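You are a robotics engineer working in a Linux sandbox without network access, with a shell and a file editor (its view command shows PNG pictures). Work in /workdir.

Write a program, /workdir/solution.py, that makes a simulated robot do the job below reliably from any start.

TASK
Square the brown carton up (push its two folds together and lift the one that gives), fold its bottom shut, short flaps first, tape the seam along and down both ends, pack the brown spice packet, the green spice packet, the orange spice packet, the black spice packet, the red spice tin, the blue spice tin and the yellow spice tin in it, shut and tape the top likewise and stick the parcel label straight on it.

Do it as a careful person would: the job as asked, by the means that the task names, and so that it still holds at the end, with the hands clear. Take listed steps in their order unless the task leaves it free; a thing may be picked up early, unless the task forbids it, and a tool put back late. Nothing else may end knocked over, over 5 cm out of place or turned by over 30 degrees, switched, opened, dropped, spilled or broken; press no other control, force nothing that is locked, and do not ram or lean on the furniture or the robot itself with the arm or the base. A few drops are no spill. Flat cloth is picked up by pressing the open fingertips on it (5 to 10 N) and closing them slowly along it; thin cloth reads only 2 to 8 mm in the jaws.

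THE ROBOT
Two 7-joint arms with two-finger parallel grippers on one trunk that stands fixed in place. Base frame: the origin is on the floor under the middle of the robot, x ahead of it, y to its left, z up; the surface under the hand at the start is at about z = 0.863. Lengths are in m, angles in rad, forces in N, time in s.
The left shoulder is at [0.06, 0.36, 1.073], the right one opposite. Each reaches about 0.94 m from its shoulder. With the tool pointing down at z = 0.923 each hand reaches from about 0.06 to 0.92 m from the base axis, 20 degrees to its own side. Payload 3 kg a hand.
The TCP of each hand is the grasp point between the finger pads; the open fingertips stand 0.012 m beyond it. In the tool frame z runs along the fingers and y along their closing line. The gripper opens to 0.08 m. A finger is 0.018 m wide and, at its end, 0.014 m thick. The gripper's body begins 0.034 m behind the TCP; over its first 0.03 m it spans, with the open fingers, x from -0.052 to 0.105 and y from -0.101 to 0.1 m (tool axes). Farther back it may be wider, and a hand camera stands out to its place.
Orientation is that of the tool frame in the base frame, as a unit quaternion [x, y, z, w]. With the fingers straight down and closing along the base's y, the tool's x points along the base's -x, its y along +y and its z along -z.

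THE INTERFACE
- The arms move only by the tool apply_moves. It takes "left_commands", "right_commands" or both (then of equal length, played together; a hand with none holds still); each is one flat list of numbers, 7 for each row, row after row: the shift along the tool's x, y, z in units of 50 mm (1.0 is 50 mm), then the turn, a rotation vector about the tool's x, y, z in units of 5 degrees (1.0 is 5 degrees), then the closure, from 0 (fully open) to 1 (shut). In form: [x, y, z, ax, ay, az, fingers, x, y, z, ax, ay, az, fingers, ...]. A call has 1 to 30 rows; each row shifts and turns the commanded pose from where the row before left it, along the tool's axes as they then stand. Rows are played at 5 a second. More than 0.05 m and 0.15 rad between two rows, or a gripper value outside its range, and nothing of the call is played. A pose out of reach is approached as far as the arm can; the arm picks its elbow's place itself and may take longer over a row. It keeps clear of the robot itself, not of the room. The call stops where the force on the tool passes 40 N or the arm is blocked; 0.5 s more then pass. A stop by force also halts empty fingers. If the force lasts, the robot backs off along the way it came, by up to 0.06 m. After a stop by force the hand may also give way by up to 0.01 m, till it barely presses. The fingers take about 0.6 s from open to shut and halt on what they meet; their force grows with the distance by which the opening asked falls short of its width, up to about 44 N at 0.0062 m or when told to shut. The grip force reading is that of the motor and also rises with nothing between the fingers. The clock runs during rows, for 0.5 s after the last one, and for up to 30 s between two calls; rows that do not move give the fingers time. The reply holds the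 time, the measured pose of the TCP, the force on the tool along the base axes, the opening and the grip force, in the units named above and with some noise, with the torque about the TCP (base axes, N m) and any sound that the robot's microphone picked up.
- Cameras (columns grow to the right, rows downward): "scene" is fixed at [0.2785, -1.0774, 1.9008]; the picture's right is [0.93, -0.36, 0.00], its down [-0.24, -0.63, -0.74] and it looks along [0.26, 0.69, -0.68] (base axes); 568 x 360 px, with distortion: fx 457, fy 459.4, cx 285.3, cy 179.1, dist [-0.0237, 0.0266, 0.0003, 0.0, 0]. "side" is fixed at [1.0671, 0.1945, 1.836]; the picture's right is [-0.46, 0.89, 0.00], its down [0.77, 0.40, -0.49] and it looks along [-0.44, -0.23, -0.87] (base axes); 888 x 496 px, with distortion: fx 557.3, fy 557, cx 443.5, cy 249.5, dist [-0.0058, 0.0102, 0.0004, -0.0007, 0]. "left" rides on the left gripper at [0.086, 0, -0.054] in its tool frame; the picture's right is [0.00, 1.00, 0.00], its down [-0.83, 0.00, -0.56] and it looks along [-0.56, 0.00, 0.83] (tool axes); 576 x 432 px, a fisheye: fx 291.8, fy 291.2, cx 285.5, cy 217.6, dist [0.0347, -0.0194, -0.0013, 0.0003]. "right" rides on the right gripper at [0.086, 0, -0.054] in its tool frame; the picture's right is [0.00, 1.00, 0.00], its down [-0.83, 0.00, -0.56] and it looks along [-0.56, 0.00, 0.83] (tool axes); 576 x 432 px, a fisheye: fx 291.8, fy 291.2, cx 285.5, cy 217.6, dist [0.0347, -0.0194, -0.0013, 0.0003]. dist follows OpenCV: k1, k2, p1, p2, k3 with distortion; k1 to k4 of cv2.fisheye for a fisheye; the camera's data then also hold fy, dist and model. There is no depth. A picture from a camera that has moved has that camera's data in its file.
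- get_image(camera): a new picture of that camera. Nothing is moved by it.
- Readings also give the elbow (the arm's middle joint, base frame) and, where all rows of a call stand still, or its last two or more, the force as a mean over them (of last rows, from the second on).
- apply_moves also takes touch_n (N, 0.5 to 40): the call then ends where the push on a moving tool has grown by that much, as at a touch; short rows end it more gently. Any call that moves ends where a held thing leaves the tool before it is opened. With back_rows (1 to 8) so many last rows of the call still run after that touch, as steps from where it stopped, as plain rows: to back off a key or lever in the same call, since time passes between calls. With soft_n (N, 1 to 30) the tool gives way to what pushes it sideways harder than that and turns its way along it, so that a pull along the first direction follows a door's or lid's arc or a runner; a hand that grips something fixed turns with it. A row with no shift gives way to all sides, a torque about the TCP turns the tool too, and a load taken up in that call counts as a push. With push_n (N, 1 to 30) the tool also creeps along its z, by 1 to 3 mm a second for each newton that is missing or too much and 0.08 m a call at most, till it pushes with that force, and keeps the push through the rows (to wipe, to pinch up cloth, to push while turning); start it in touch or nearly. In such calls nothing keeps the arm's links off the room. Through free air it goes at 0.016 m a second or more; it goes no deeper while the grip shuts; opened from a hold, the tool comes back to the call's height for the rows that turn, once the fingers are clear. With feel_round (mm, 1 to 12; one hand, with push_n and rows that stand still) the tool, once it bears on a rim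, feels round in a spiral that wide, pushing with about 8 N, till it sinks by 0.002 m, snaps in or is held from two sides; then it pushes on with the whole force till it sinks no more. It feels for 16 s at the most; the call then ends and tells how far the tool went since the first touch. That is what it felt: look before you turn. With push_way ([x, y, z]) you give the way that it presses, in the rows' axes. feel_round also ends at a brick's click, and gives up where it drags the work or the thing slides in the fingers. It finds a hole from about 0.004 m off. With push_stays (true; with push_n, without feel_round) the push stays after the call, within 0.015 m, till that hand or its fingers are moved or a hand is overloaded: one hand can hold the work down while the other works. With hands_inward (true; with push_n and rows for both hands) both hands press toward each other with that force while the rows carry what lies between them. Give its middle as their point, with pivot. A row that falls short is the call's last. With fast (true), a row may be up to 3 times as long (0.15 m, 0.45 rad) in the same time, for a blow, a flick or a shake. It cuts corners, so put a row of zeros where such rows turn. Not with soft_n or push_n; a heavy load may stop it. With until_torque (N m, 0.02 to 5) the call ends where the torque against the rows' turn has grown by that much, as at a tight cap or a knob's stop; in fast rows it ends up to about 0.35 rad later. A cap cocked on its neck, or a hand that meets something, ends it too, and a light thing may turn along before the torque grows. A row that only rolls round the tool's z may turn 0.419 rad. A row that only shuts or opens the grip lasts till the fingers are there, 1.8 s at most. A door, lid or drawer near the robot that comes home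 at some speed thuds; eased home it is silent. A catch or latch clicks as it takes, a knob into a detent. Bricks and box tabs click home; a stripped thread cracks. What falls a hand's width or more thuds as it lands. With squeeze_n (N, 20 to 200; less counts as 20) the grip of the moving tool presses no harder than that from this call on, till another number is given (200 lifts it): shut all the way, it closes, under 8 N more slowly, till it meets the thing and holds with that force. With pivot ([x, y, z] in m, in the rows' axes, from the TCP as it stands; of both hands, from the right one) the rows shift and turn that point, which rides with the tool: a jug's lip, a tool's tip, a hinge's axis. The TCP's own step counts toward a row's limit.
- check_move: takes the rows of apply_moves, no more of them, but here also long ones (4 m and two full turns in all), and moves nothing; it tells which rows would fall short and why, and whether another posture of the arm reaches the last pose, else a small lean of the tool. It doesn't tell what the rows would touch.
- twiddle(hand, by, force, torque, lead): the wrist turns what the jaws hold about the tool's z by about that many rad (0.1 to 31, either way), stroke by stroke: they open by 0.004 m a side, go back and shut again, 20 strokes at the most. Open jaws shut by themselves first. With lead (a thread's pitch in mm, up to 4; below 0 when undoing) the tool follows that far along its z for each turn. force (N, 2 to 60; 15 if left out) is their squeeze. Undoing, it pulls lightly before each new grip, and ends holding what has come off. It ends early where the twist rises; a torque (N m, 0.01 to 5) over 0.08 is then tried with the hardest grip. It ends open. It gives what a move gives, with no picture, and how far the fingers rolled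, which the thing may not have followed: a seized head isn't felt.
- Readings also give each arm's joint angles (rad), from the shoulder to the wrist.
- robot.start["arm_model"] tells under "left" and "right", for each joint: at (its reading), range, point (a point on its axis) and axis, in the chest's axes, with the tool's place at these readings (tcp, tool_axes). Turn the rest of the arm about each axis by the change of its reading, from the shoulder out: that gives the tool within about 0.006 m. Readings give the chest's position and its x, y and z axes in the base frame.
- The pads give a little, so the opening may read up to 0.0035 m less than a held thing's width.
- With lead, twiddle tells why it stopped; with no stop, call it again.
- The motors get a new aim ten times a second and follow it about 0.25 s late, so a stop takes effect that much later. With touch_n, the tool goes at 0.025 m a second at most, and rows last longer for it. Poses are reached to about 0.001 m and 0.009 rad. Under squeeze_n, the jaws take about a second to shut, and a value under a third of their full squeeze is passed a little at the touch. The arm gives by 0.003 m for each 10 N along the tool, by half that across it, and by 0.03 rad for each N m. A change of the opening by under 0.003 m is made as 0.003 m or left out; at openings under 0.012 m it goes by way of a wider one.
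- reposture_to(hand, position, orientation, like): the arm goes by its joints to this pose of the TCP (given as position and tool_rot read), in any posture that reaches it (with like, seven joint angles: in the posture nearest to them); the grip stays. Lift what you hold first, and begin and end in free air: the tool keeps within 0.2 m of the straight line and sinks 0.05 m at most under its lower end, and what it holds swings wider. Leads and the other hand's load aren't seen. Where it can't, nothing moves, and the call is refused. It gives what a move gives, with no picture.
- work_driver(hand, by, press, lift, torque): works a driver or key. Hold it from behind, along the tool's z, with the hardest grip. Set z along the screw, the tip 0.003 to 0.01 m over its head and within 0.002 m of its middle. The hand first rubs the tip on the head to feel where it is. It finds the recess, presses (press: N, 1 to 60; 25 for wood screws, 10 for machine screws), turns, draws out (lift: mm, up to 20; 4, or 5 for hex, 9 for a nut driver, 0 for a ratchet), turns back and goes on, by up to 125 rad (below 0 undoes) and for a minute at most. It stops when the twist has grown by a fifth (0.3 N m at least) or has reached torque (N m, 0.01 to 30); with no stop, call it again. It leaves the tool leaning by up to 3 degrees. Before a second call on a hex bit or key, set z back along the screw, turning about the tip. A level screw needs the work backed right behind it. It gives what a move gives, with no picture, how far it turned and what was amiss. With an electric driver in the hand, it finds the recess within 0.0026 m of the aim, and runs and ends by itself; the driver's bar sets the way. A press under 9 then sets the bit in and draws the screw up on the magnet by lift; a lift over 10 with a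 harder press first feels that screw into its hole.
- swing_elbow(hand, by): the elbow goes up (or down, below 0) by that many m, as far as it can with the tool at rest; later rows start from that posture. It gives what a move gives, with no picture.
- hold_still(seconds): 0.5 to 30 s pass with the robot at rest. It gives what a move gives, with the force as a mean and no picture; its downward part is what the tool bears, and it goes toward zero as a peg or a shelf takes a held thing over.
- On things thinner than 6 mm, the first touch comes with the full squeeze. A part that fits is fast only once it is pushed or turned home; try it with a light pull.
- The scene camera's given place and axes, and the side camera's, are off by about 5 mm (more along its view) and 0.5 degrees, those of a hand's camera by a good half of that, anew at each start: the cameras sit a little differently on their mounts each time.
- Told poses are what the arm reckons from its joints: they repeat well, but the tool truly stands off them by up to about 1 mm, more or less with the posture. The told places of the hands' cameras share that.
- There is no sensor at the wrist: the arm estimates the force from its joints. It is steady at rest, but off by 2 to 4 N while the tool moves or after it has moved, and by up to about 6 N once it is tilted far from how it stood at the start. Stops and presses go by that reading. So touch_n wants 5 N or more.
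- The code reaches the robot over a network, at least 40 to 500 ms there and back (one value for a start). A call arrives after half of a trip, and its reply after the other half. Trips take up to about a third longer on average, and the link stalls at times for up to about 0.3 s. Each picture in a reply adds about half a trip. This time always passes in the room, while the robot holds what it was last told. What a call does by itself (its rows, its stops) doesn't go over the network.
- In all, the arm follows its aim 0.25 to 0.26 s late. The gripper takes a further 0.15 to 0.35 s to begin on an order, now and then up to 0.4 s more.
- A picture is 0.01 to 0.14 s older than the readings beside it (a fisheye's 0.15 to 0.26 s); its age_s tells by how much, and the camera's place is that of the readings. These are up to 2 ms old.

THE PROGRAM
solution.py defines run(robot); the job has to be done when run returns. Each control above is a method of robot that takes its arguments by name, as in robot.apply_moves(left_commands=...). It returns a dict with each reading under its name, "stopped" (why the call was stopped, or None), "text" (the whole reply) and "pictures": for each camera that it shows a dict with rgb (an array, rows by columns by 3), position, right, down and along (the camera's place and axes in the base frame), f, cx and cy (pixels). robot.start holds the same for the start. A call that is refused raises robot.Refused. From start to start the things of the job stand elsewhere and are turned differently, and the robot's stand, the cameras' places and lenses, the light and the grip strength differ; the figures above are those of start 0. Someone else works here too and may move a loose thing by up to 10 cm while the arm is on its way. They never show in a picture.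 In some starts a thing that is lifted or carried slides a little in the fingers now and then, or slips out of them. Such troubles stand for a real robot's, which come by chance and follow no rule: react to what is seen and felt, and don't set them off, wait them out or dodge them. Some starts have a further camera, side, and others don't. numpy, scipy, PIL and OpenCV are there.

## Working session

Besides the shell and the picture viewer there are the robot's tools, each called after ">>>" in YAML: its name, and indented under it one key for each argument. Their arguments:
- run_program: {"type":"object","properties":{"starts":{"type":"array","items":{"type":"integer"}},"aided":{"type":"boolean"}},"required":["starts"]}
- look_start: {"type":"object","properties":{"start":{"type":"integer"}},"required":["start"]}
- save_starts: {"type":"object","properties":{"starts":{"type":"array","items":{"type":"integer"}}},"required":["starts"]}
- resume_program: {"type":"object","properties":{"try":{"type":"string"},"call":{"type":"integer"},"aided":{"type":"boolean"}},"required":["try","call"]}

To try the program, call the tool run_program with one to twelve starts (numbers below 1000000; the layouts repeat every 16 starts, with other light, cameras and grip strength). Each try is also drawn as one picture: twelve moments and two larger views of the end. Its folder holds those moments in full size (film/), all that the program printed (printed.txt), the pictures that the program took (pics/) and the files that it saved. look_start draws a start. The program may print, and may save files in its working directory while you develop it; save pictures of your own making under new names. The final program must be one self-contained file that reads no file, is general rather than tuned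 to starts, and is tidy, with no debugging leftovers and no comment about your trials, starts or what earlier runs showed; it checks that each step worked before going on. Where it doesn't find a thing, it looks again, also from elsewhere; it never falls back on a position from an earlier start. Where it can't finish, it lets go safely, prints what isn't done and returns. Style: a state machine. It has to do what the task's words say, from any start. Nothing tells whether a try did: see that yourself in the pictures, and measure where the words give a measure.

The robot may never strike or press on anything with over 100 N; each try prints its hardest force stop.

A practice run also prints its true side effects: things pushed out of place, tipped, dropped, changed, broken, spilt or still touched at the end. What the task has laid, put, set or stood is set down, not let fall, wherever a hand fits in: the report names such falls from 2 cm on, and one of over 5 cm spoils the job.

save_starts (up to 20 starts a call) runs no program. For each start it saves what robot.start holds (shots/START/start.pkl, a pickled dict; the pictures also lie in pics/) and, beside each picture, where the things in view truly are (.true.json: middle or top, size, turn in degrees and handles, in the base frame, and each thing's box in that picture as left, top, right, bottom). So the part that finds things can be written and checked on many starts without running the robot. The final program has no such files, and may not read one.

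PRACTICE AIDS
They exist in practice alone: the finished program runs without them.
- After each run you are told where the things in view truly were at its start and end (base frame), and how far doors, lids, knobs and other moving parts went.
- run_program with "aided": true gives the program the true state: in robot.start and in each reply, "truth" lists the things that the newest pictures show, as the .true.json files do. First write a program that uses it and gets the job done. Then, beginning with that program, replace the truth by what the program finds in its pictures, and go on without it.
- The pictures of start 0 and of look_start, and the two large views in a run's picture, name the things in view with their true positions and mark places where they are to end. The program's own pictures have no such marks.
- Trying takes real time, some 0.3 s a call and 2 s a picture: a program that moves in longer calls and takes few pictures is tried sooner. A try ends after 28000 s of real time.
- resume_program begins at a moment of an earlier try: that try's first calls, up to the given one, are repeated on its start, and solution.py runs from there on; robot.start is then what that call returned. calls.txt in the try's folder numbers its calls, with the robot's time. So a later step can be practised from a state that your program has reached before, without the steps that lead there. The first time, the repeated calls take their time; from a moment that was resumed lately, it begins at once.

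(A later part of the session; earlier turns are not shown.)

```bash
cd /workdir; cat dev/c_room.py; cat dev/z_dev.py
```

```text
# ---------------------------------------------------------------- room to move

# The bulk of a thing: upright boxes with rounded corners, as (x0, x1, y0, y1, top, radius) in its own axes.
BULK = {
    **{name: [(-0.035, 0.035, -0.022, 0.022, 0.038, 0)] for name in ITEMS[:4]},
    **{name: [(-0.024, 0.024, -0.024, 0.024, 0.039, 0.024)] for name in TINS},
    "gun": [(-0.067, 0.09, -0.012, 0.012, 0.044, 0), (0.0785, 0.1845, -0.026, 0.08, 0.055, 0.053), (0.16, 0.25, -0.046, 0.004, 0.056, 0.012)],
    "feeder": [(-0.028, 0.08, -0.059, 0.059, 0.076, 0), (-0.057, 0.057, -0.038, 0.038, 0.076, 0)],
    "leaflet": [(h / 2 - 0.02, 0.19, -0.21, 0.21, h, 0) for h in np.linspace(0.038, 0.266, 7)],
    "flat": [(-0.206, 0.206, -0.1355, 0.1355, 0.01, 0)],
    "open": [(-0.127, 0.127, -0.092, 0.092, 0.192, 0)],
}


def distance(points, bulk, pose):
    """From each point to a thing of that bulk and pose; below zero inside it. Poses may be given as arrays."""
    c, s = np.cos(np.radians(pose[2])), np.sin(np.radians(pose[2]))
    dx, dy = points[..., 0] - pose[0], points[..., 1] - pose[1]
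    x, y, least = c * dx + s * dy, c * dy - s * dx, np.inf
    for x0, x1, y0, y1, top, radius in bulk:
        u, v = abs(x - (x0 + x1) / 2) - (x1 - x0) / 2 + radius, abs(y - (y0 + y1) / 2) - (y1 - y0) / 2 + radius
        beside = np.hypot(np.maximum(u, 0), np.maximum(v, 0)) + np.minimum(np.maximum(u, v), 0) - radius
        least = np.minimum(least, np.maximum(beside, points[..., 2] - TABLE - top))
    return least


def lattice(x0, x1, y0, y1, z0, z1, step=0.018):
    sides = [np.linspace(a, b, math.ceil((b - a) / step) + 1) for a, b in ((x0, x1), (y0, y1), (z0, z1))]
    return np.array(list(itertools.product(*sides)))


@functools.cache
def outline(name):
    points = np.vstack([lattice(*part[:4], 0, 0, 0.006) for part in BULK[name]])
    return points[abs(distance(points, BULK[name], (0, 0, 0))) < 0.003]


def rim(name, pose):
    """Points round the foot of a thing."""
    return placed(outline(name), pose)


PALM = np.vstack([lattice(-0.013, 0.013, -0.1, 0.1, -0.034, -0.034), lattice(-0.021, 0.021, -0.1, 0.1, -0.105, -0.06),
                  lattice(-0.052, -0.052, -0.016, 0.016, -0.085, -0.041), lattice(0.075, 0.105, -0.015, 0.015, -0.085, -0.047),
                  *(drum(0, 0, 0.047, z, z - 0.025) for z in (-0.105, -0.155))])


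def hand_points(hand, p, R, opening):
    """Points on a hand and on the wrist's housing, which stands out toward the shoulder."""
    fingers = [(x, k * (opening / 2 + y), z) for x in (-0.009, 0.009) for k in (-1, 1) for y, z in ((0, 0.012), (0.014, 0.012), (0.019, -0.012), (0.026, -0.03))]
    back = R.T @ (SHOULDER[hand] - p)
    housing = placed(lattice(0.05, 0.13, -0.13, 0.13, -0.16, -0.16, 0.03), (0, 0, heading(back))) - TABLE * Z
    return p + np.vstack([fingers, PALM, housing]) @ R.T


def in_reach(hand, p, R):
    wrist = p - 0.21 * R[:, 2] - SHOULDER[hand]
    along = wrist @ R[:, 2]
    turned = split(hand, p, R)[6] - easy_yaw(hand, p)
    return 0.2 < math.hypot(np.linalg.norm(wrist - along * R[:, 2]) - 0.088, along) < 0.708 and abs(turned) < 153


def reachable(hand, p, R):
    """This position, drawn toward the shoulder as far as it takes to reach it."""
    way = unit((SHOULDER[hand] - p) * [1, 1, 0])
    return next((p + back * way for back in np.arange(0, 0.3, 0.01) if in_reach(hand, p + back * way, R)), p)


# Where the arms do each part of the work with ease, as the carton's pose.
STAND_AT, SHUT_AT, PACK_AT = (0.5, 0.0, 90.0), (0.538, 0.02, 176.0), (0.52, -0.05, 143.0)
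TURNING = [(-0.158, 0.158, -0.158, 0.158, 1, 0.158)]
SQUARING = [(-0.212, 0.212, -0.142, 0.142, 1, 0), (-0.24, 0.24, -0.046, 0.046, 1, 0)]
FIXED = ("gun", "feeder", "leaflet")
LANE_OFFSET = 0.012
GUN_GRIP, GUN_TOOL, ROLLER = np.array([0.067, 0.0, 0.025]), down(0, 13), np.array([0.2355, -0.032, 0.029])
# For each way that the gun may lie: places along its handle, and heights, at which it can be slid.
HANDLE = {"gun": [(x, 0.047) for x in (0.055, 0.035, 0, -0.04)], "gun upside down": [(x, 0.04) for x in (0.035, 0, -0.04)],
          **dict.fromkeys(HUB_SIDE, [(-0.045, 0.021)])}


def gun_in_the_open(yaw):
    """The tape gun's pose in the middle of the free space between the carton and the label's feeder."""
    return np.array([0.49 - 0.09 * cosd(yaw), -0.3 - 0.09 * sind(yaw), yaw])


class Room:
    """Where things stand on the table, and where that leaves space to work."""

    def __init__(self):
        self.at, self.form, self.corner = {}, {}, None

    def items(self):
        return [name for name in ITEMS if name in self.at]

    def on_table(self, points):
        """How far points lie within the table's near and left edges."""
        return -distance(points, [(0, 2, -2, 0, 1, 0)], self.corner)

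    def region(self, name):
        """The cells of the table in which a thing can be."""
        x, y, within = AREA[..., 0], AREA[..., 1], self.on_table(AREA)
        if name not in ITEMS:
            return (within > 0.04) & (x > (0.6 if name == "leaflet" else 0)) & (y < (-0.2 if name == "feeder" else 1))
        free = [distance(AREA, BULK[other], self.at[other]) > 0.01 for other in (*FIXED, "open") if other in self.at]
        return np.all([within > 0.005, x < 1.02, y > -0.3, *free], axis=0)

    def clearance(self, points, **changes):
        """How near some points come to any thing; `changes` gives other poses for things, or None to leave them out."""
        return min(distance(points, BULK[name], pose).min() for name, pose in {**self.at, **changes}.items() if pose is not None)

    def space_for(self, p, R, opening, **changes):
        """The left hand's clearance as it comes along its fingers to this pose; below zero where it can't get there."""
        if not (in_reach("left", p, R) and in_reach("left", p - 0.08 * R[:, 2], R)):
            return -1.0
        points = np.vstack([hand_points("left", p - back * R[:, 2], R, opening) for back in (0, 0.03)])
        return min(self.clearance(points, **changes), 2 * (points[:, 2].min() - TABLE))

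    def grasp(self, name, pose, for_packing, **changes):
        """The left hand's best pose and opening for taking an item, or None."""
        tin, best = name in TINS, (-np.inf, None)
        if for_packing:
            ways = itertools.product(range(0, 360, 15 if tin else 180), (0,), (0,), (0 if tin else LANE_OFFSET,))
        else:
            ways = itertools.product(range(0, 360, 15) if tin else (0, 25, 90, 155, 180, 205, 270, 335),
                                     (0, 10, -10, 20, -20, 30, -30, 40, -40), (0, 10, -10), (0,) if tin else (0, 0.02, -0.02))
        for twist, pitch, roll, offset in ways:
            R, askew = down(pose[2] + twist, pitch) @ turn(X, roll), 0 if tin else abs(wrap(twist, 0, 180))
            opening = 0.066 if tin else 0.08 if askew else 0.062
            p = placed((0, 0, 0.031 if for_packing else 0.026), pose) - offset * turn(Z, pose[2] + twist) @ X
            effort = abs(pitch) / 3000 + abs(roll) / 1000 + abs(offset) / 4 + (0.012 if askew else 0)
            effort += abs(wrap(pose[2] + twist - easy_yaw("left", p))) / 50000
            if 0.016 - effort > best[0] and not (askew and offset):
                space = self.space_for(p, R, opening, **{name: None, **changes})
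                if space > 0.004 and min(space, 0.016) - effort > best[0]:
                    best = min(space, 0.016) - effort, (p, R, opening)
        return best[1]

    def first_to_shift(self, name):
        """The item itself, unless a neighbour is all that keeps the hand from it."""
        others = [other for other in self.items() if other != name]
        if self.grasp(name, self.at[name], False):
            return name
        grasp = self.grasp(name, self.at[name], False, **dict.fromkeys(others))
        if grasp is None:
            return name
        return min(others, key=lambda other: distance(hand_points("left", *grasp), BULK[other], self.at[other]).min())

    def dragging(self, name):
        """For an item that can't be grasped: a pose with the shut fingertips on its top, and a shift after which it can be."""
        pose, tips, best = self.at[name], block(-0.009, 0.009, -0.014, 0.014, 0.012, 0.012), (0.004, None)
        for yaw, pitch, roll in itertools.product(range(0, 360, 20), range(-60, 61, 20), range(-40, 41, 20)):
            R = down(yaw, pitch) @ turn(X, roll)
            corners = tips @ R.T
            p = placed((0, 0, 0.039), pose) - corners[corners[:, 2] < corners[:, 2].min() + 0.001].mean(0)
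            best = max(best, (min(self.space_for(p, R, 0, **{name: None}), 0.02) - abs(roll) / 1e4 - abs(pitch) / 2e4, (p, R)), key=lambda b: b[0])
        for length, way in itertools.product((0.09, 0.05), heading([0.55, 0.3] - pose[:2]) + np.array([0, 25, -25, 50, -50, 75, -75])):
            steps = np.linspace(0.3, 1, 4)[:, None] * length * (turn(Z, way) @ X)
            if best[1] and all(self.clearance(rim(name, pose + step), **{name: None}) > 0.003 and self.space_for(best[1][0] + step, best[1][1], 0, **{name: None}) > 0.002
                               for step in steps) and self.grasp(name, pose + steps[-1], False):
                return *best[1], steps[-1]
        return None

    @staticmethod
    def leeway(points, path):
        """How far some points keep from the flat carton on this path, and from the work that follows."""
        turning = min(distance(points, TURNING, at).min() for at in (STAND_AT, SHUT_AT, PACK_AT))
        if path is None:
            return turning
        return min(turning, distance(points, SQUARING, path[-1]).min(), distance(points[:, None], BULK["flat"], path.T).min() - 0.008)

    def parking(self, name, grasp, path):
        """A pose out of the way at which an item so grasped can be set down and later taken up, and the hand's pose for it."""
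        old, spots = self.at[name], []
        for x, y, yaw in itertools.product(np.arange(0.29, 0.74, 0.02), np.arange(0.11, 0.52, 0.02), (0,) if name in TINS else (0, 45, 90, 135)):
            points = rim(name, (x, y, yaw))
            space = min(self.clearance(points, **{name: None, "flat": None}), self.leeway(points, path) + 0.02, self.on_table(points).min())
            if space > 0.015 and self.leeway(points, path) > 0.008 and math.dist((x, y), old[:2]) > 0.04:
                spots.append((min(space, 0.045) - 0.02 * math.dist((x, y), old[:2]), (x, y, yaw)))
        for _, (x, y, yaw) in sorted(spots, reverse=True):
            if self.grasp(name, (x, y, yaw), True, open=self.at.get("open", PACK_AT), flat=None):
                for twist in sorted(wrap(yaw - old[2] + np.arange(0, 360, 30 if name in TINS else 180)), key=abs):
                    p, R = turn(Z, twist) @ (grasp[0] - [*old[:2], 0]) + [x, y, 0], turn(Z, twist) @ grasp[1]
                    if self.space_for(p, R, grasp[2], **{name: None}) > 0.008:
                        return np.array([x, y, yaw]), p, R
        return None

    def can_take_gun(self, pose, space=0.003):
        hands = [hand_points("right", placed(GUN_GRIP + ahead * X, pose), turn(Z, pose[2]) @ GUN_TOOL, 0.05) for ahead in (-0.015, -0.005, 0.005)]
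        return self.clearance(np.vstack(hands), gun=None, open=None) > space

    def gun_stand(self, home):
        """The pose nearest to the tape gun's own at which the right hand has room to take it."""
        shifts = sorted(itertools.product(np.arange(-0.1, 0.05, 0.01), np.arange(-0.1, 0.1, 0.01), (0,)), key=np.linalg.norm)
        return next((pose for pose in home + shifts if all(self.can_take_gun(pose + 0.006 * k * Y, 0.008) for k in (-1, 0, 1))
                     and self.clearance(rim("gun", pose), gun=None) > 0.005 and self.leeway(rim("gun", pose), None) > 0), home)

    def gun_slide(self, goal):
        """The right hand's poses for sliding the tape gun there by its handle. Wide turns are made in the open."""
        start = self.at["gun"]
        yaws = np.linspace(start[2], wrap(goal[2], start[2]), 8)
        turning = [gun_in_the_open(yaw) for yaw in yaws] if np.ptp(yaws) > 25 else []
        poses, best = [start, *turning, (*goal[:2], yaws[-1])], (-np.inf, None)
        for (x, height), twist in itertools.product(HANDLE[self.form["gun"]], (0, 180)):
            steps = [(placed((x, 0, height), pose), down(pose[2] + twist)) for pose in poses]
            space = min(self.clearance(hand_points("right", *step, 0.05), gun=None) for step in steps)
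            reach = np.cumprod([in_reach("right", *step) for step in steps])
            best = max(best, (min(space, 0.004) + 0.01 * reach.mean() + reach[0] + x / 100, steps[:max(reach.sum(), 1)]), key=lambda b: b[0])
        return best[1]

    def gun_tipping(self):
        """The right hand's poses for tipping the tape gun by its roll onto its plate, if there is room for that."""
        pose, k = self.at["gun"], HUB_SIDE[self.form["gun"]]
        edge, top = placed((0.11, -k * 0.027, 0), pose), placed((0.11, 0, 0.095), pose)
        turns = [turn(turn(Z, pose[2]) @ X, k * angle) for angle in range(0, 51, 10)]
        steps = [(edge + Q @ (top - edge), Q @ down(pose[2])) for Q in turns]
        steps.append((steps[-1][0] - 0.08 * steps[-1][1][:, 2], steps[-1][1]))
        fall = placed(lattice(0.05, 0.24, -0.19, 0, 0.02, 0.02) * [1, k, 1], pose)
        points = np.vstack([fall, *(hand_points("right", *step, 0.08) for step in steps)])
        free = min(self.clearance(points, gun=None), self.on_table(fall).min()) > 0.005
        return steps if free and all(in_reach("right", *step) for step in steps) else None

    def squaring_room(self, pose):
        """The least space between the fixed things and the carton or the right hand while it is squared there."""
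        e = turn(Z, pose[2]) @ X
        hands = [hand_points("right", placed((x, 0, 0.015), pose), turn(np.cross(Z, e), -6) @ tool(-Z, e), 0.05) for x in (0.205, 0.226)]
        return min(distance(np.vstack([*hands, rim("flat", pose)]), BULK[name], self.at[name]).min() for name in FIXED)

    def ready(self, pose):
        """Whether the flat carton can be squared where it lies."""
        return 0.575 < pose[0] < 0.64 and -0.12 < pose[1] < 0.1 and -109 < pose[2] < -78 and self.squaring_room(pose) > 0.006

    def slide_path(self):
        """The flat carton's way to a pose at which it can be squared, clear of the fixed things and of most items."""
        start, t = self.at["flat"], np.linspace(0, 1, 15)[:, None]
        if self.ready(start):
            return start[None]
        fixed = np.vstack([rim(name, self.at[name]) for name in FIXED])[::2, None]
        rims = [rim(name, self.at[name])[::2] for name in self.items()]
        wanted = np.minimum(distance(fixed, BULK["flat"], start).min() - 0.002 + 0.08 * t[:, 0], 0.018)
        best = (np.inf, None)
        for goal in itertools.product((0.59, 0.61, 0.625), np.arange(-0.1, 0.09, 0.02), (-103, -94, -85)):
            if self.squaring_room(goal) > 0.016:
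                lost = [self.leeway(r, np.array([goal])) < 0.008 for r in rims]
                for bow in itertools.product((0, -0.03, 0.03, -0.06), (0, 0.03, -0.03, 0.06), (0,)):
                    path = start + (goal - start) * np.hstack([t, t, t * t * (3 - 2 * t)]) + np.sin(np.pi * t) ** 0.7 * bow
                    cost = 3 * np.linalg.norm(np.diff(path * [1, 1, 0.002], axis=0), axis=1).sum() + abs(goal[1])
                    if cost + sum(lost) < best[0] and (distance(fixed, BULK["flat"], path.T).min(0) >= wanted).all():
                        cost += sum(gone or self.leeway(r, path) < 0.008 for r, gone in zip(rims, lost))
                        best = min(best, (cost, path), key=lambda b: b[0])
        return best[1]

# ---------------- dev harness ----------------
import pickle, json, time, os
STD=('t:','stops so far','left_','right_','chest','left joints allow','right joints allow')
def f3(v,n=3): return '('+','.join('%.*f'%(n,x) for x in v)+')'
LOGF=open('log.txt','w'); JF=open('readings.txt','w')
def log(*a,**k): print(*a,file=LOGF,flush=True)
class Log:
    def __init__(s,robot):
        s._r=robot; s.start=robot.start; s.Refused=robot.Refused; s.n=0; s.truth={}; s.take(robot.start); s.quiet=False; s.abort=True; s.shots=[]; s.tag=''; s.op={}
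    def take(s,r):
        s.now=r.get('truth',[]) or []
        for t in s.now: s.truth[t['name']]=t
    def brief(s):
        o=[]
        for t in s.now:
            n=t['name'].replace('brown carton','').strip()
            if 'now' in t: o.append('%s=%.1f'%(''.join(w[0] for w in n.split()),t['now']))
            elif n=='': o.append('C%s y%.0f t%.0f'%(f3(t['centre']),t['yaw'],t['tilt']))
        return ' '.join(sorted(o))
    def __getattr__(s,name):
        fn=getattr(s._r,name)
        def call(**kw):
            s.n+=1
            try: r=fn(**kw)
            except s._r.Refused as e:
                log('#%d %s REFUSED %s'%(s.n,name,e)); raise
            if 'truth' in r: s.take(r)
            extra=[l for l in r['text'].split('\n') if not l.startswith(STD) and l!='taken' and l!=r.get('stopped')]
            if name=='get_image':
                s.shots.append(dict(tag=s.tag,opening=s.op.get(kw['camera']),hand=kw['camera'],pic={k:v for k,v in r['pictures'][kw['camera']].items() if k!='rgb'},truth=r.get('truth'),n=s.n)); pickle.dump(s.shots,open('shots.pkl','wb'))
                if not s.quiet: log('#%d img %s %s'%(s.n,kw['camera'],s.brief()))
                return r
            hs=[h for h in HANDS if h+'_commands' in kw or kw.get('hand')==h] or list(HANDS)
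            o='#%d %s t%.0f'%(s.n,'' if name=='apply_moves' else name,r.get('t',0))
            if 'left_position' in r:
                s.op={h:r[h+'_opening'] for h in HANDS}; s.J={h:r[h+'_joint angles'] for h in HANDS}
                print(json.dumps(dict(n=s.n,tag=s.tag,**{k:np.asarray(v).tolist() for k,v in r.items() if k.startswith(('left_','right_'))})),file=JF,flush=True)
                for h in hs: o+=' %s%s F%s o%.4f'%(h[0].upper(),f3(r[h+'_position'],4),f3(r[h+'_ft_force'],1),r[h+'_opening'])
            if name=='reposture_to': o+=' J'+f3(s.J[kw['hand']],2)
            if not s.quiet or r.get('stopped'): log(o,s.brief(),'STOP:'+str(r['stopped'])[:110] if r.get('stopped') else '',' | '.join(extra)[:400],flush=True)
            if s.abort and r.get('stopped') and 'touch_n' not in kw:
                s._r.get_image(camera='scene'); raise RuntimeError('stop')
            return r
        return call

def joints(A): log('   J',A.last['left_joint angles'],A.last['right_joint angles'])
def dump(r):
    for t in r.now:
        if 'spice' not in t['name']: log('  ',{k:v for k,v in t.items() if k not in('box','moves','shut_open','size','handles','axis')})
STATES='survey clear slide square stand place fold tape flip pack label smooth tidy'.split()
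class Halt(Exception): pass
_refine=refine
def dev(robot,saved=None,until=None,hook=None):
    r=Log(robot); r.abort=False
    if saved: r.n=saved['n']; r.start=r.hold_still(seconds=0.5)
    j=Job(r); dumps=[]; state='survey'
    if saved:
        j.room.at,j.room.corner=saved['at'],saved.get('corner') or (saved['edges'][0]+0.01,saved['edges'][1]-0.03,2); j.room.form={**{k:k for k in SHAPES},**saved.get('form',{})}; j.__dict__.update(saved['job']); state=saved['state']; j.packed=set(j.packed)
        j.box=Box(*saved['box']) if saved['box'] else None
        if not saved.get('off'): j.arms.aim,j.arms.told_opening=saved['aim'],saved['told']
    def wrapstate(name,fn):
        def call():
            r.tag=name; log('== %s (%s, try %d) @%d'%(name,j.side,j.attempt,r.n))
            dumps.append(pickle.loads(pickle.dumps(dict(n=r.n,state=name,at=j.room.at,form=j.room.form,corner=j.room.corner,box=j.box and (j.box.pose,j.box.height),aim=j.arms.aim,told=j.arms.told_opening,job={k:v for k,v in j.__dict__.items() if k not in('robot','arms','room','box','views') and not callable(v) and k!='put_back'}))))
            pickle.dump(dumps,open('states.pkl','wb'))
            if until and (name==until or name+j.side==until): raise Halt
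            try: return fn()
            except (Trouble,robot.Refused) as e: log('!! %s: %s'%(name,e)); r.get_image(camera='scene'); raise
        return call
    for name in STATES:
        if hasattr(j,name): setattr(j,name,wrapstate(name,getattr(j,name)))
    fd=j.find
    def find(views,names):
        m=fd(views,names); log('.. found',*['%s%s'%(j.room.form[n],f3(j.room.at[n])) for n in names if n not in m and (n in j.lifted or len(names)==1)],'missing' if m else '',*m); return m
    j.find=find
    fc=j.find_carton
    def find_carton(shapes,near,*a):
        pose,key=fc(shapes,near,*a); T={t['name']:t for t in r.now}; o=''
        if 'brown carton' in T:
            c=T['brown carton']; C=np.array(c['centre']); w=T.get('brown carton back wall'); e=turn(Z,c['yaw'])@X
            if 'flat' in j.room.at: C=C+0.0855*e
            elif c["tilt"]>60: C=C+0.0872*np.cross(e,Z)*np.sign(np.cross(e,Z)[:2]@(pose[:2]-C[:2]))
            o='err(%.0f,%.0f,%.1f)'%(*((pose[:2]-C[:2])*1e3),wrap(pose[2]-c['yaw'],0,180))
        log('-- carton %s key %s %s'%(f3(pose),key,o)); return pose,key
    j.find_carton=find_carton
    cf=j.confirm
    def confirm(hand,name,*within):
        old=j.room.at[name].copy()
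        def refine(*a):
            p,s=_refine(*a); log('.. %s moved %s score %.2f'%(name,f3((p-old)*[1e3,1e3,1],0),s)); return p,s
        globals()['refine']=refine
        try: return cf(hand,name,*within)
        finally: globals()['refine']=_refine
    j.confirm=confirm
    tb=j.track_box
    def track_box():
        old=j.box
        def refine(*a):
            p,s=_refine(*a); c=[t for t in r.now if t['name']=='brown carton']; e=''
            if c: e=f3((p[:2]-c[0]['centre'][:2]-0.0872*turn(Z,c[0]['yaw'])[:2,:2]@[0,-1])*1e3,0)
            log('.. box shift %.0f score %.2f err %s'%((p-old.pose)[:2]@old.d[:2]*1e3,s,e)); return p,s
        globals()['refine']=refine
        try: return tb()
        finally: globals()['refine']=_refine
    j.track_box=track_box
    ts=Box.tape_seen
    def tape_seen(b,*v):
        g=ts(b,*v); log('-- tape',' '.join('%d'%(100*x) for x in g)); return g
    Box.tape_seen=tape_seen
    if hook: hook(j,r)
    try: j.run(state)
    except (Halt,SystemExit): pass
    log('== end @%d'%r.n)
    return j,r
```

```bash
cd /workdir; sed -n 1,430p dev/d_job.py
```

```text
# ---------------------------------------------------------------- poses of the hands at the carton

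# The height of the upper long creases: bottom up on the open top flaps, and upright on the shut bottom.
CREASE = {"bottom": 0.187, "top": 0.103}


class Box:
    """The standing carton. Its seam runs along d, toward the left hand's end; s points to the left hand's side."""

    def __init__(self, pose, height):
        self.pose, self.height = np.array(pose, float), height
        self.d = turn(Z, pose[2]) @ X
        self.s = np.cross(self.d, Z)

    def at(self, along, across, up):
        """A point measured from the middle of the opening."""
        return placed((along, -across, self.height + up), self.pose)

    def stands_at(self, goal, slack=1.5):
        return math.dist(self.pose[:2], goal[:2]) < 0.01 * slack and abs(self.pose[2] - goal[2]) < 3 * slack

    def pinch(self, k, up):
        """Fingers astride the upper edge of a short flap. Each hand keeps to its own side, so that the arms don't meet."""
        return self.at(k * HALF_L, k * 0.02, FLAP - 0.004 + up), tool(-Z * cosd(10) - k * self.s * sind(10), k * self.s)

    def short_flap(self, k, inside, up):
        """Open hand at one end, with its inner fingertip that far inside the wall and over the crease."""
        tilt = 0 if k > 0 else np.interp(up, [0.05, 0.1], [0, 14])
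        R = tool(-Z * cosd(tilt) + k * self.d * sind(tilt), k * self.s)
        inward = R[:, 1] * np.sign(R[:, 1] @ (-k * self.d))
        return self.at(k * (HALF_L - inside), 0, up - 0.0035) - 0.047 * inward - 0.012 * R[:, 2], R, 0.08

    def long_flap(self, k, inside, up, along=0.0):
        """Open hand at one side, with both fingertips that far inside the wall and over the crease."""
        R = tool(-Z * cosd(30) - k * self.s * sind(30), k * self.s)
        return self.at(along, k * (HALF_W - inside), up) - R @ [-0.009, 0, 0.012], R, 0.08

    def corner(self, k, end, gap, up):
        """Open fingers astride an upright edge, that far from its two walls."""
        outward = unit(end * self.d + k * self.s)
        return self.at(end * 0.1215, k * HALF_W, up + 0.012) + (1.414 * gap - 0.031) * outward, tool(-Z, outward), 0.08

    def astride(self, up, opening):
        """One fingertip on each long flap, near the left hand's end of the seam."""
        R = tool(-Z * cosd(20) - self.d * sind(20), self.d)
        return self.at(0.075, 0, up) - R @ [0.009, 0, 0.012], R, opening

    def roller(self, along, up, lean):
        """The hand that has the gun's roller there on the seam's line, with the handle leading by `lean`."""
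        ex, ey = -Z * cosd(lean) - self.d * sind(lean), -self.d * cosd(lean) + Z * sind(lean)
        G = np.column_stack([ex, ey, np.cross(ex, ey)])
        return self.at(along, 0, up) + G @ (GUN_GRIP - ROLLER), G @ GUN_TOOL

    def gun_aside(self, along, height):
        """The hand on the right of the carton, that high over the table, with the gun on its edge and level."""
        return self.at(along, -0.27, height - self.height), self.roller(0, 0, 90)[1]

    def ends(self):
        """Places from which each hand's camera sees one end wall and the top."""
        return {h: (self.at(0.225 * k, 0.2 * k, 0.15), self.pose[2] + 35 + 90 * k, 45) for h, k in SIDE.items()}

    def tape_seen(self, near, far):
        """Every 2 cm up one end, along the seam and down the other: how much stronger or glossier the colour is there than beside it."""
        def gain(view, along, up):
            across = np.array([[self.at(along, s, up) for s in row] for row in ((-0.012, -0.004, 0.004, 0.012), (-0.05, -0.04, 0.04, 0.05))])
            on, beside = view.sample(view.saturation + np.log(view.value + 0.02) / 2, across).mean(1)
            return np.nan_to_num(on - beside)
        return ([gain(far, -0.1235, up) for up in (-0.03, -0.012)] + [gain(near, 0.1235, up) for up in (-0.012, -0.03)]
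                + [max(gain(view, along, 0.003) for view in (far, near)) for along in np.linspace(-0.11, 0.11, 12)])

    def flank(self, k, gap, height, roll, tilt):
        """Open fingertips against a long wall, at that height over the table."""
        R = tool(-k * self.s, turn(self.s, roll) @ -Z) @ turn(Y, tilt)
        return self.at(0, k * (0.089 + gap + 0.009 * abs(sind(tilt))), height - self.height) - 0.012 * R[:, 2], R, 0.08

    def inside(self, lane, along, height):
        """The hand within the carton, in one of the two lanes that its camera leaves it. Leaning gets it farther along."""
        tilt = np.interp(along, [-0.022, -0.016, 0.016, 0.028], [-4, 0, 0, 15])
        return self.at(along, lane * 0.027, height - self.height), tool(-Z * cosd(tilt) + self.d * sind(tilt), -lane * self.s)


def camera_pose(eye, yaw, pitch):
    """The hand's pose for a camera at `eye` whose clear view is centred that far from straight down."""
    R = down(yaw, pitch - 20)
    return eye - R @ [0.086, 0, -0.054], R


def pinching(tip, way, pitch):
    """A hand whose fingertips meet there, one over the other, pointing along `way` and down."""
    R = tool(way * cosd(pitch) - Z * sind(pitch), np.cross(way, Z))
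    return tip - 0.012 * R[:, 2], R


# ---------------------------------------------------------------- the job

# Places of the cameras, each as (eye, yaw, pitch).
LOOKOUTS = [
    {"left": ((0.40, 0.24, 1.33), 0, 3), "right": ((0.40, -0.28, 1.33), 0, 3)},
    {"left": ((0.62, 0.20, 1.29), 0, 22), "right": ((0.58, -0.40, 1.29), 0, 16)},
    {"left": ((0.55, 0.36, 1.29), -100, 11), "right": ((0.55, -0.42, 1.29), 100, 11)},
    {"left": ((0.72, 0.42, 1.25), -60, 12), "right": ((0.50, -0.58, 1.27), 20, 20)},
]
BESIDE = {"left": ((0.53, 0.31, 1.33), -90, 42), "right": ((0.53, -0.31, 1.33), 90, 42)}
SEEN = 0.14
# The tape gun is heavy, so it travels low, by way of this place over the bare table.
GATE = np.array([0.5, -0.32, TABLE + 0.125])
# The places in each lane in turn: the end that an item goes to, and how far from the middle its inner side is pushed.
SLOTS = {1: [(-1, 0.07), (1, 0.073), (1, 0.029)], -1: [(-1, 0.066), (1, 0.066)]}


class Job:
    """Each state does one step, checks it and names the next. A state that meets trouble is begun again."""

    def __init__(self, robot):
        self.robot, self.arms, self.room = robot, Arms(robot), Room()
        self.mounts, self.views = dict.fromkeys(HANDS, np.zeros(6)), []
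        self.path = self.tube = self.box = self.gun_home = self.put_back = None
        self.side, self.packed, self.lifted, self.attempt = "bottom", set(), set(), 0
        self.slots = {lane: list(slots) for lane, slots in SLOTS.items()}

    def run(self, state="survey"):
        visits = collections.Counter()
        while state != "done":
            step = state, self.side, len(self.packed)
            visits[step] += 1
            if self.attempt > 7 or visits[step] > 30:
                print(f"Not done: the step '{state}' ({self.side}, {len(self.packed)} items packed) and all that follows it.")
                return
            try:
                state, self.attempt = getattr(self, state)(), 0
            except (Trouble, self.robot.Refused) as trouble:
                print(f"{state}: {trouble}")
                self.attempt += 1
                self.let_go()

    def let_go(self):
        """Sets down what the hands hold, and draws them clear."""
        arms = self.arms

        def back_off(hand):
            p, R = arms.aim[hand]
            back = p - 0.04 * R[:, 2]
            arms.move(**{hand: [(None, None, min(arms.opening(hand) + 0.015, 0.08))] * 3 + [(back,)]}, speed=0.06)

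        def rise(hand):
            p, R = arms.aim[hand]
            arms.move(**{hand: [(reachable(hand, np.array([*p[:2], max(p[2], TABLE + 0.28)]), R),)]})

        def attempt(action, *hands):
            arms.aim = {h: arms.pose(h) for h in HANDS}
            with contextlib.suppress(Trouble, self.robot.Refused):
                action(*hands)

        for action in (self.put_back, self.put_back, arms.lower):
            if arms.loaded:
                attempt(action)
        arms.loaded = ()
        for action, hand in itertools.product((back_off, rise), HANDS):
            attempt(action, hand)

    def both(self, path, **options):
        return self.arms.move(**{h: path(k) for h, k in SIDE.items()}, **options)

    # ------------------------------------------------------------ looking

    def view(self, hand):
        picture = self.robot.get_image(camera=hand)["pictures"][hand]
        return View(picture, hand, self.arms.opening(hand), self.mounts[hand])

    def look(self, places):
        self.arms.travel(**{h: [(*camera_pose(*place), 0.08)] for h, place in places.items()})
        views = [self.view(h) for h in places]
        for h in places:
            self.arms.unwind(h)
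        return views

    def find(self, views, names):
        """Notes where these things are, and returns those that the views don't show."""
        missing = []
        for name in names:
            forms = [name, *FALLEN.get(name, ())] if name in self.lifted else [name]
            pose, score, form = max(((*search(views, SHAPES[form], YAWS[name], self.room.region(name)), form) for form in forms), key=lambda fit: fit[1])
            if score > SEEN * (1 if name in ITEMS else 1.3):
                self.room.at[name], self.room.form[name] = pose, form
            else:
                missing.append(name)
        return missing

    def find_again(self, hand, names):
        views = []
        for places in LOOKOUTS:
            views += self.look({hand: places[hand]})
            if len(views) > 1 and not (names := self.find(views, names)):
                return
        raise Trouble("can't find: " + ", ".join(names))

    def confirm(self, hand, name, within, least=1.7 * SEEN):
        """Measures a thing anew from where the hand is."""
        pose, score = refine([self.view(hand)], SHAPES[self.room.form[name]], self.room.at[name])
        if score < least or math.dist(pose[:2], self.room.at[name][:2]) > within:
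            raise Trouble(f"not where it was: {name}")
        return pose

    def find_carton(self, shapes, near, first=BESIDE):
        """The pose of the carton and the key of the shape that fits it best."""
        self.views = views = []
        for places in (first, LOOKOUTS[0]):
            views += self.look(places)
            fits = [(*refine(views, shape, np.array(near, float), 0.03), key) for key, shape in shapes.items()]
            if max(fit[1] for fit in fits) < 2 * SEEN:
                where = np.linalg.norm(AREA[..., :2] - near[:2], axis=-1) < 0.2
                fits += [(*search(views, shape, near[2] + np.arange(-81, 91, 9), where), key) for key, shape in shapes.items()]
            pose, score, key = max(fits, key=lambda fit: fit[1])
            if score > 1.5 * SEEN:
                return pose, key
        raise Trouble("can't find the carton")

    def find_box(self, *angles, first=BESIDE):
        """Measures the standing carton anew, and returns the one of these angles that its long flaps are nearest to."""
        height = CREASE[self.side]
        pose, angle = self.find_carton({angle: standing(height, angle) for angle in angles}, np.array([*self.box.pose, 0]), first)
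        self.box, self.room.at["open"] = Box(pose[:3], height), pose[:3]
        return angle

    def survey(self):
        room, views = self.room, []
        for places in LOOKOUTS:
            views += self.look(places)
            if len(views) < 6:
                continue
            self.mounts = find_mounts(views)
            room.corner = table_corner(views)
            missing = self.find(views, ("flat", *FIXED, *ITEMS))
            if not missing:
                room.at["flat"], self.gun_home = slotted_end(views, room.at["flat"]), room.at["gun"]
                return "clear"
        raise Trouble("can't find: " + ", ".join(missing))

    # ------------------------------------------------------------ handling items

    def above(self, p, R, height):
        return reachable("left", np.array([*p[:2], TABLE + height]), R), R

    def pick(self, name, for_packing):
        """Takes an item up with the left hand, and returns the grasp."""
        arms, room = self.arms, self.room
        p, R, opening = room.grasp(name, room.at[name], for_packing)
        arms.travel(left=[(*self.above(p - 0.1 * R[:, 2], R, 0.25), opening), (p - 0.08 * R[:, 2],)])
        pose = self.confirm("left", name, 0.015)
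        twist = turn(Z, 0 if name in TINS else wrap(pose[2] - room.at[name][2], 0, 180))
        p, R = twist @ (p - [*room.at[name][:2], 0]) + [*pose[:2], 0], twist @ R
        room.at[name] = np.array([*pose[:2], room.at[name][2] + heading(twist @ X)])
        arms.aim["left"] = arms.pose("left")
        arms.move(left=[(p - 0.07 * R[:, 2], R), (p - 0.04 * R[:, 2],)])
        if arms.move(left=[(p,)], touch_n=8):
            raise Trouble(f"the hand met something on its way to the {name} item")
        if not self.attempt:  # In the hand's shadow an item may not show at all.
            self.confirm("left", name, 0.015, 0.7 * SEEN)
        arms.shut("left", newtons=20)
        arms.check_grip("left", 0.03)
        self.lifted.add(name)
        arms.loaded, self.put_back = ("left",), functools.partial(self.set_down, p, R, opening)
        arms.move(left=[(p - 0.08 * R[:, 2],)], speed=0.08)
        return p, R, opening

    def set_down(self, p, R, opening):
        """Carries the held item to that pose of the hand."""
        arms, (start, held) = self.arms, self.arms.aim["left"]
        arms.check_grip("left", 0.03)
        height, hover = 0.25 if "open" in self.room.at else 0.105, p - 0.08 * R[:, 2]
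        arms.travel(left=[self.above(start, held, height), self.above(hover, held, height), self.above(hover, R, height), (hover,), (p - 0.03 * R[:, 2],)])
        arms.move(left=[(p + 0.001 * Z,)], touch_n=8)
        arms.loaded = ()
        arms.move(left=[(None, None, opening)] * 4 + [(hover,), self.above(hover, R, 0.25)])

    def park(self, name, path=None):
        """Sets an item, or the neighbour that keeps the hand from it, out of the way."""
        room = self.room
        name = room.first_to_shift(name)
        grasp = room.grasp(name, room.at[name], False)
        if grasp is None or room.parking(name, grasp, path) is None:
            return self.drag(name)
        grasp = self.pick(name, False)
        pose, p, R = room.parking(name, grasp, path) or (room.at[name], *grasp[:2])
        self.set_down(p, R, grasp[2])
        room.at[name] = pose

    def drag(self, name):
        """Draws an item under the fingertips to where it can be grasped."""
        arms, plan = self.arms, self.room.dragging(name)
        if plan is None:
            raise Trouble(f"there is no room to shift the {name} item")
        p, R, shift = plan
        arms.travel(left=[(*self.above(p - 0.1 * R[:, 2], R, 0.25), 0.0), (p - 0.08 * R[:, 2],), (p - 0.02 * R[:, 2] + 0.008 * Z,)])
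        arms.trim("left")
        if arms.move(left=[(p + 0.008 * Z,), (p - 0.008 * Z,)], speed=0.015, touch_n=5):
            p = arms.aim["left"][0]
            arms.move(left=[(), (), (p + shift,)], speed=0.03, push_n=7, push_way=(R.T @ -Z).tolist())
        arms.move(left=[(arms.aim["left"][0] + 0.02 * Z - 0.04 * R[:, 2],)])
        arms.move(left=[self.above(*arms.aim["left"], 0.25)])
        self.find_again("left", [name])

    # ------------------------------------------------------------ from the flat carton to the standing one

    def clear(self):
        """Shifts one item that is in the way of the work, or that could not be packed from where it lies."""
        room = self.room
        if self.attempt:
            self.find_again("left", ITEMS)
        self.path = room.slide_path()
        if self.path is None:
            raise Trouble("there is no room to square the carton")
        for name in ITEMS:
            alone = {**dict.fromkeys(ITEMS), "flat": None, "open": PACK_AT}
            if room.leeway(rim(name, room.at[name]), self.path) < (0.008 if len(self.path) > 1 else 0) or not room.grasp(name, room.at[name], True, **alone):
                self.park(name, self.path)
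                return "clear"
        return "slide" if len(self.path) > 1 else "square"

    def find_flat(self):
        self.room.at["flat"] = self.find_carton({0: SHAPES["flat"]}, self.room.at["flat"])[0]
        return self.room.at["flat"]

    def slide(self):
        """Draws the flat carton along its path under two fingertips. Small circles on the way let it turn with them."""
        arms, start = self.arms, self.room.at["flat"]
        if math.dist(self.find_flat()[:2], start[:2]) > 0.008:
            return "clear"
        yaw = wrap(self.path[:, 2].mean() + 90, 70, 180) - self.path[:, 2].mean()
        poses = np.vstack([self.path[0], *(np.linspace(a, b, 2 + int(max(abs(b - a) / [0.007, 0.007, 1])))[1:] for a, b in zip(self.path, self.path[1:]))])
        circles = [min(0.007, 0.002 * i, 0.002 * (len(poses) - 1 - i)) * turn(Z, 72 * i) @ X for i in range(len(poses))]
        steps = [(placed((0, 0, 0.0255), pose) + circle, down(pose[2] + yaw)) for pose, circle in zip(poses, circles)]
        arms.travel(right=[(steps[0][0] + 0.15 * Z, steps[0][1], 0.08), (steps[0][0] + 0.02 * Z,)])
        if not arms.move(right=[(steps[0][0] - 0.012 * Z,)], touch_n=6):
            raise Trouble("the hand did not meet the flat carton")
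        level = (arms.aim["right"][0][2] - steps[0][0][2]) * Z
        arms.move(right=[()] * 3 + [(p + level, R) for p, R in steps[1:]] + [()] * 2, speed=0.1, push_n=10)
        arms.move(right=[(arms.aim["right"][0] + 0.15 * Z,)])
        self.room.at["flat"] = self.path[-1]
        self.find_flat()
        return "clear"

    def square(self):
        """Pushes the two folds together and lifts the one that gives, then bends the creases so that it stays open."""
        arms, flat = self.arms, self.find_flat()
        if not self.room.ready(flat):
            return "clear"
        e = turn(Z, flat[2]) @ X
        middle, across = placed((-0.0045, 0, 0), flat), np.cross(Z, e)

        def folds(angle, bite, up=0.0):
            """The hands at the folds for that angle of the walls. Late on, the left fold is lifted to leave its hand room."""
            lift, lean, early = (np.interp(angle, (2, 47, 62, 80, 100, 128), values) for values in
                                 ((0, 0.003, 0.018, 0.05, 0.082, 0.118), (0, 0, 12, 21, 33, 52), (1, 1, 0.5, 0, 0, 0)))
            rock = math.degrees(math.asin(lift / 0.2395))
            left = (0.0375 - 0.2395 * cosd(rock) - 0.012 * cosd(lean) + bite) * e
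            left[2] = max(lift + 0.0035 - 0.012 * sind(lean), 0.0135 + min(lift, 0.0015) + 0.009 * sind(lean))
            right = (0.0495 + 0.171 * cosd(angle - rock) - 0.0054 * early - bite) * e
            right[2] = 0.0015 + 0.171 * sind(angle - rock) + 0.008 * early
            return {"left": (middle + left + up * Z, turn(across, -lean) @ tool(-Z, -e), 0.05),
                    "right": (middle + right + up * Z, turn(across, -6 * early) @ tool(-Z, e), 0.05)}

        arms.travel(**{h: [folds(2, -0.012, up)[h] for up in (0.18, 0.05)] for h in HANDS})
        arms.trim(*HANDS)
        if arms.sweep(folds, [(2, -0.012, 0.05), (2, -0.012, 0)], touch_n=10):
            raise Trouble("a hand met something beside the carton")
        arms.sweep(folds, [(2, -0.012)] + [(2, 0.007)] * 4, speed=0.02)
        squeeze = (arms.force("right") - arms.force("left")) @ e / 2
        if squeeze < 4:
            raise Trouble("the hands are not at the folds")
        bite = 0.007 + (min(25 + 3 * self.attempt, 31) - squeeze) / 2000
        arms.sweep(folds, [(2, 0.007), (2, bite), (2, bite), (5, bite)], speed=0.008)
        arms.sweep(folds, [(5, bite), (9, bite), (14, 0.85 * bite), (21, 0.6 * bite), (28, 0.35 * bite), (47, 0.001)], speed=0.025)
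        arms.sweep(folds, [(47, 0.001), (62, 0), (80, 0), (100, 0), (128, 0)], speed=0.04)
        arms.wait(5)
        arms.sweep(folds, [(128, 0), (100, 0), (84, 0)], speed=0.04)
        (left, _), (right, _) = arms.aim["left"], arms.aim["right"]
        arms.move(right=[(right + 0.03 * e + 0.02 * Z,), (right + 0.03 * e + 0.1 * Z,)], left=[(left - 0.015 * e,), (left - 0.05 * e + 0.02 * Z,)], speed=0.05)
        arms.move(left=[(left - 0.06 * e + 0.22 * Z,)])
        if self.find_tube([*(middle - 0.082 * e)[:2], flat[2]]) < 30:
            raise Trouble("the carton did not open")
        del self.room.at["flat"]
        return "stand"

    def find_tube(self, near):
        """Measures the lying carton anew, and returns the angle of its narrow walls."""
        self.tube, angle = self.find_carton({angle: lying_tube(angle) for angle in (2, *range(35, 100, 7))}, np.array(near))
        return angle

    def stand(self):
        """Takes the lying carton by its two short bottom flaps and stands it on its top."""
        arms, angle = self.arms, self.find_tube(self.tube)
        e = turn(Z, self.tube[2]) @ X
        bottom, middle = np.cross(e, Z), placed((0, 0, 0.089), self.tube)
        R = tool(-bottom - Z, Z)

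        def flap(k, angle, back=0.0, up=0.0):
            return middle - k * 0.1215 * e + 0.12 * (e * cosd(angle) + Z * sind(angle)) + (up - 0.0855) * Z + (0.1255 + back) * bottom, R

        def carrying(t, gap):
            Q = turn(Z, t * wrap(STAND_AT[2] - 180 - self.tube[2])) @ turn(e, -90 * t)
            centre = middle + t * (np.array([*STAND_AT[:2], 0]) - middle)
            centre[2] = TABLE + 0.1355 * sind(90 * t) + 0.089 * cosd(90 * t) + gap
            return {h: (centre + Q @ (flap(k, 90)[0] - middle), Q @ R) for h, k in SIDE.items()}

        arms.travel(**{h: [(flap(k, angle, 0.02, 0.24)[0] - k * 0.05 * e, tool(-Z, -bottom), 0.08), flap(k, angle, 0.04, 0.1), flap(k, angle, 0.035, 0.02)] for h, k in SIDE.items()})
        arms.trim(*HANDS)
        self.both(lambda k: [flap(k, angle), (None, None, 0.02), (*flap(k, 90), 0.008)], speed=0.05)
        arms.shut(*HANDS)
        if min(arms.opening(h) for h in HANDS) < 0.0015:
            raise Trouble("a flap is not in the fingers")
        arms.loaded, self.put_back = HANDS, arms.lower
        arms.sweep(carrying, [(0, 0), (0, 0.045), (0.7, 0.045), (1, 0.025)], speed=0.08, spin=0.4)
        arms.sweep(carrying, [(1, 0.025), (1, 0.002)], speed=0.03)
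        arms.loaded = ()
        self.both(lambda k: [(None, None, 0.06)] * 3)
        arms.move(**{h: [(arms.aim[h][0] + [0, 0, 0.045],), (arms.aim[h][0] + [-0.04, 0.03 * k, 0.08], tool(-Z, X))] for h, k in SIDE.items()})
        self.box = Box(STAND_AT, CREASE["bottom"])
        self.find_box(0)
        return "place"

    def place(self):
        """Carries the open carton by its short flaps to where the next work is done."""
        arms, packing = self.arms, self.side == "top" and len(self.packed) < len(ITEMS)
        goal = PACK_AT if packing else SHUT_AT
        if self.attempt or self.packed:
            self.find_box(0)
        box = self.box
```

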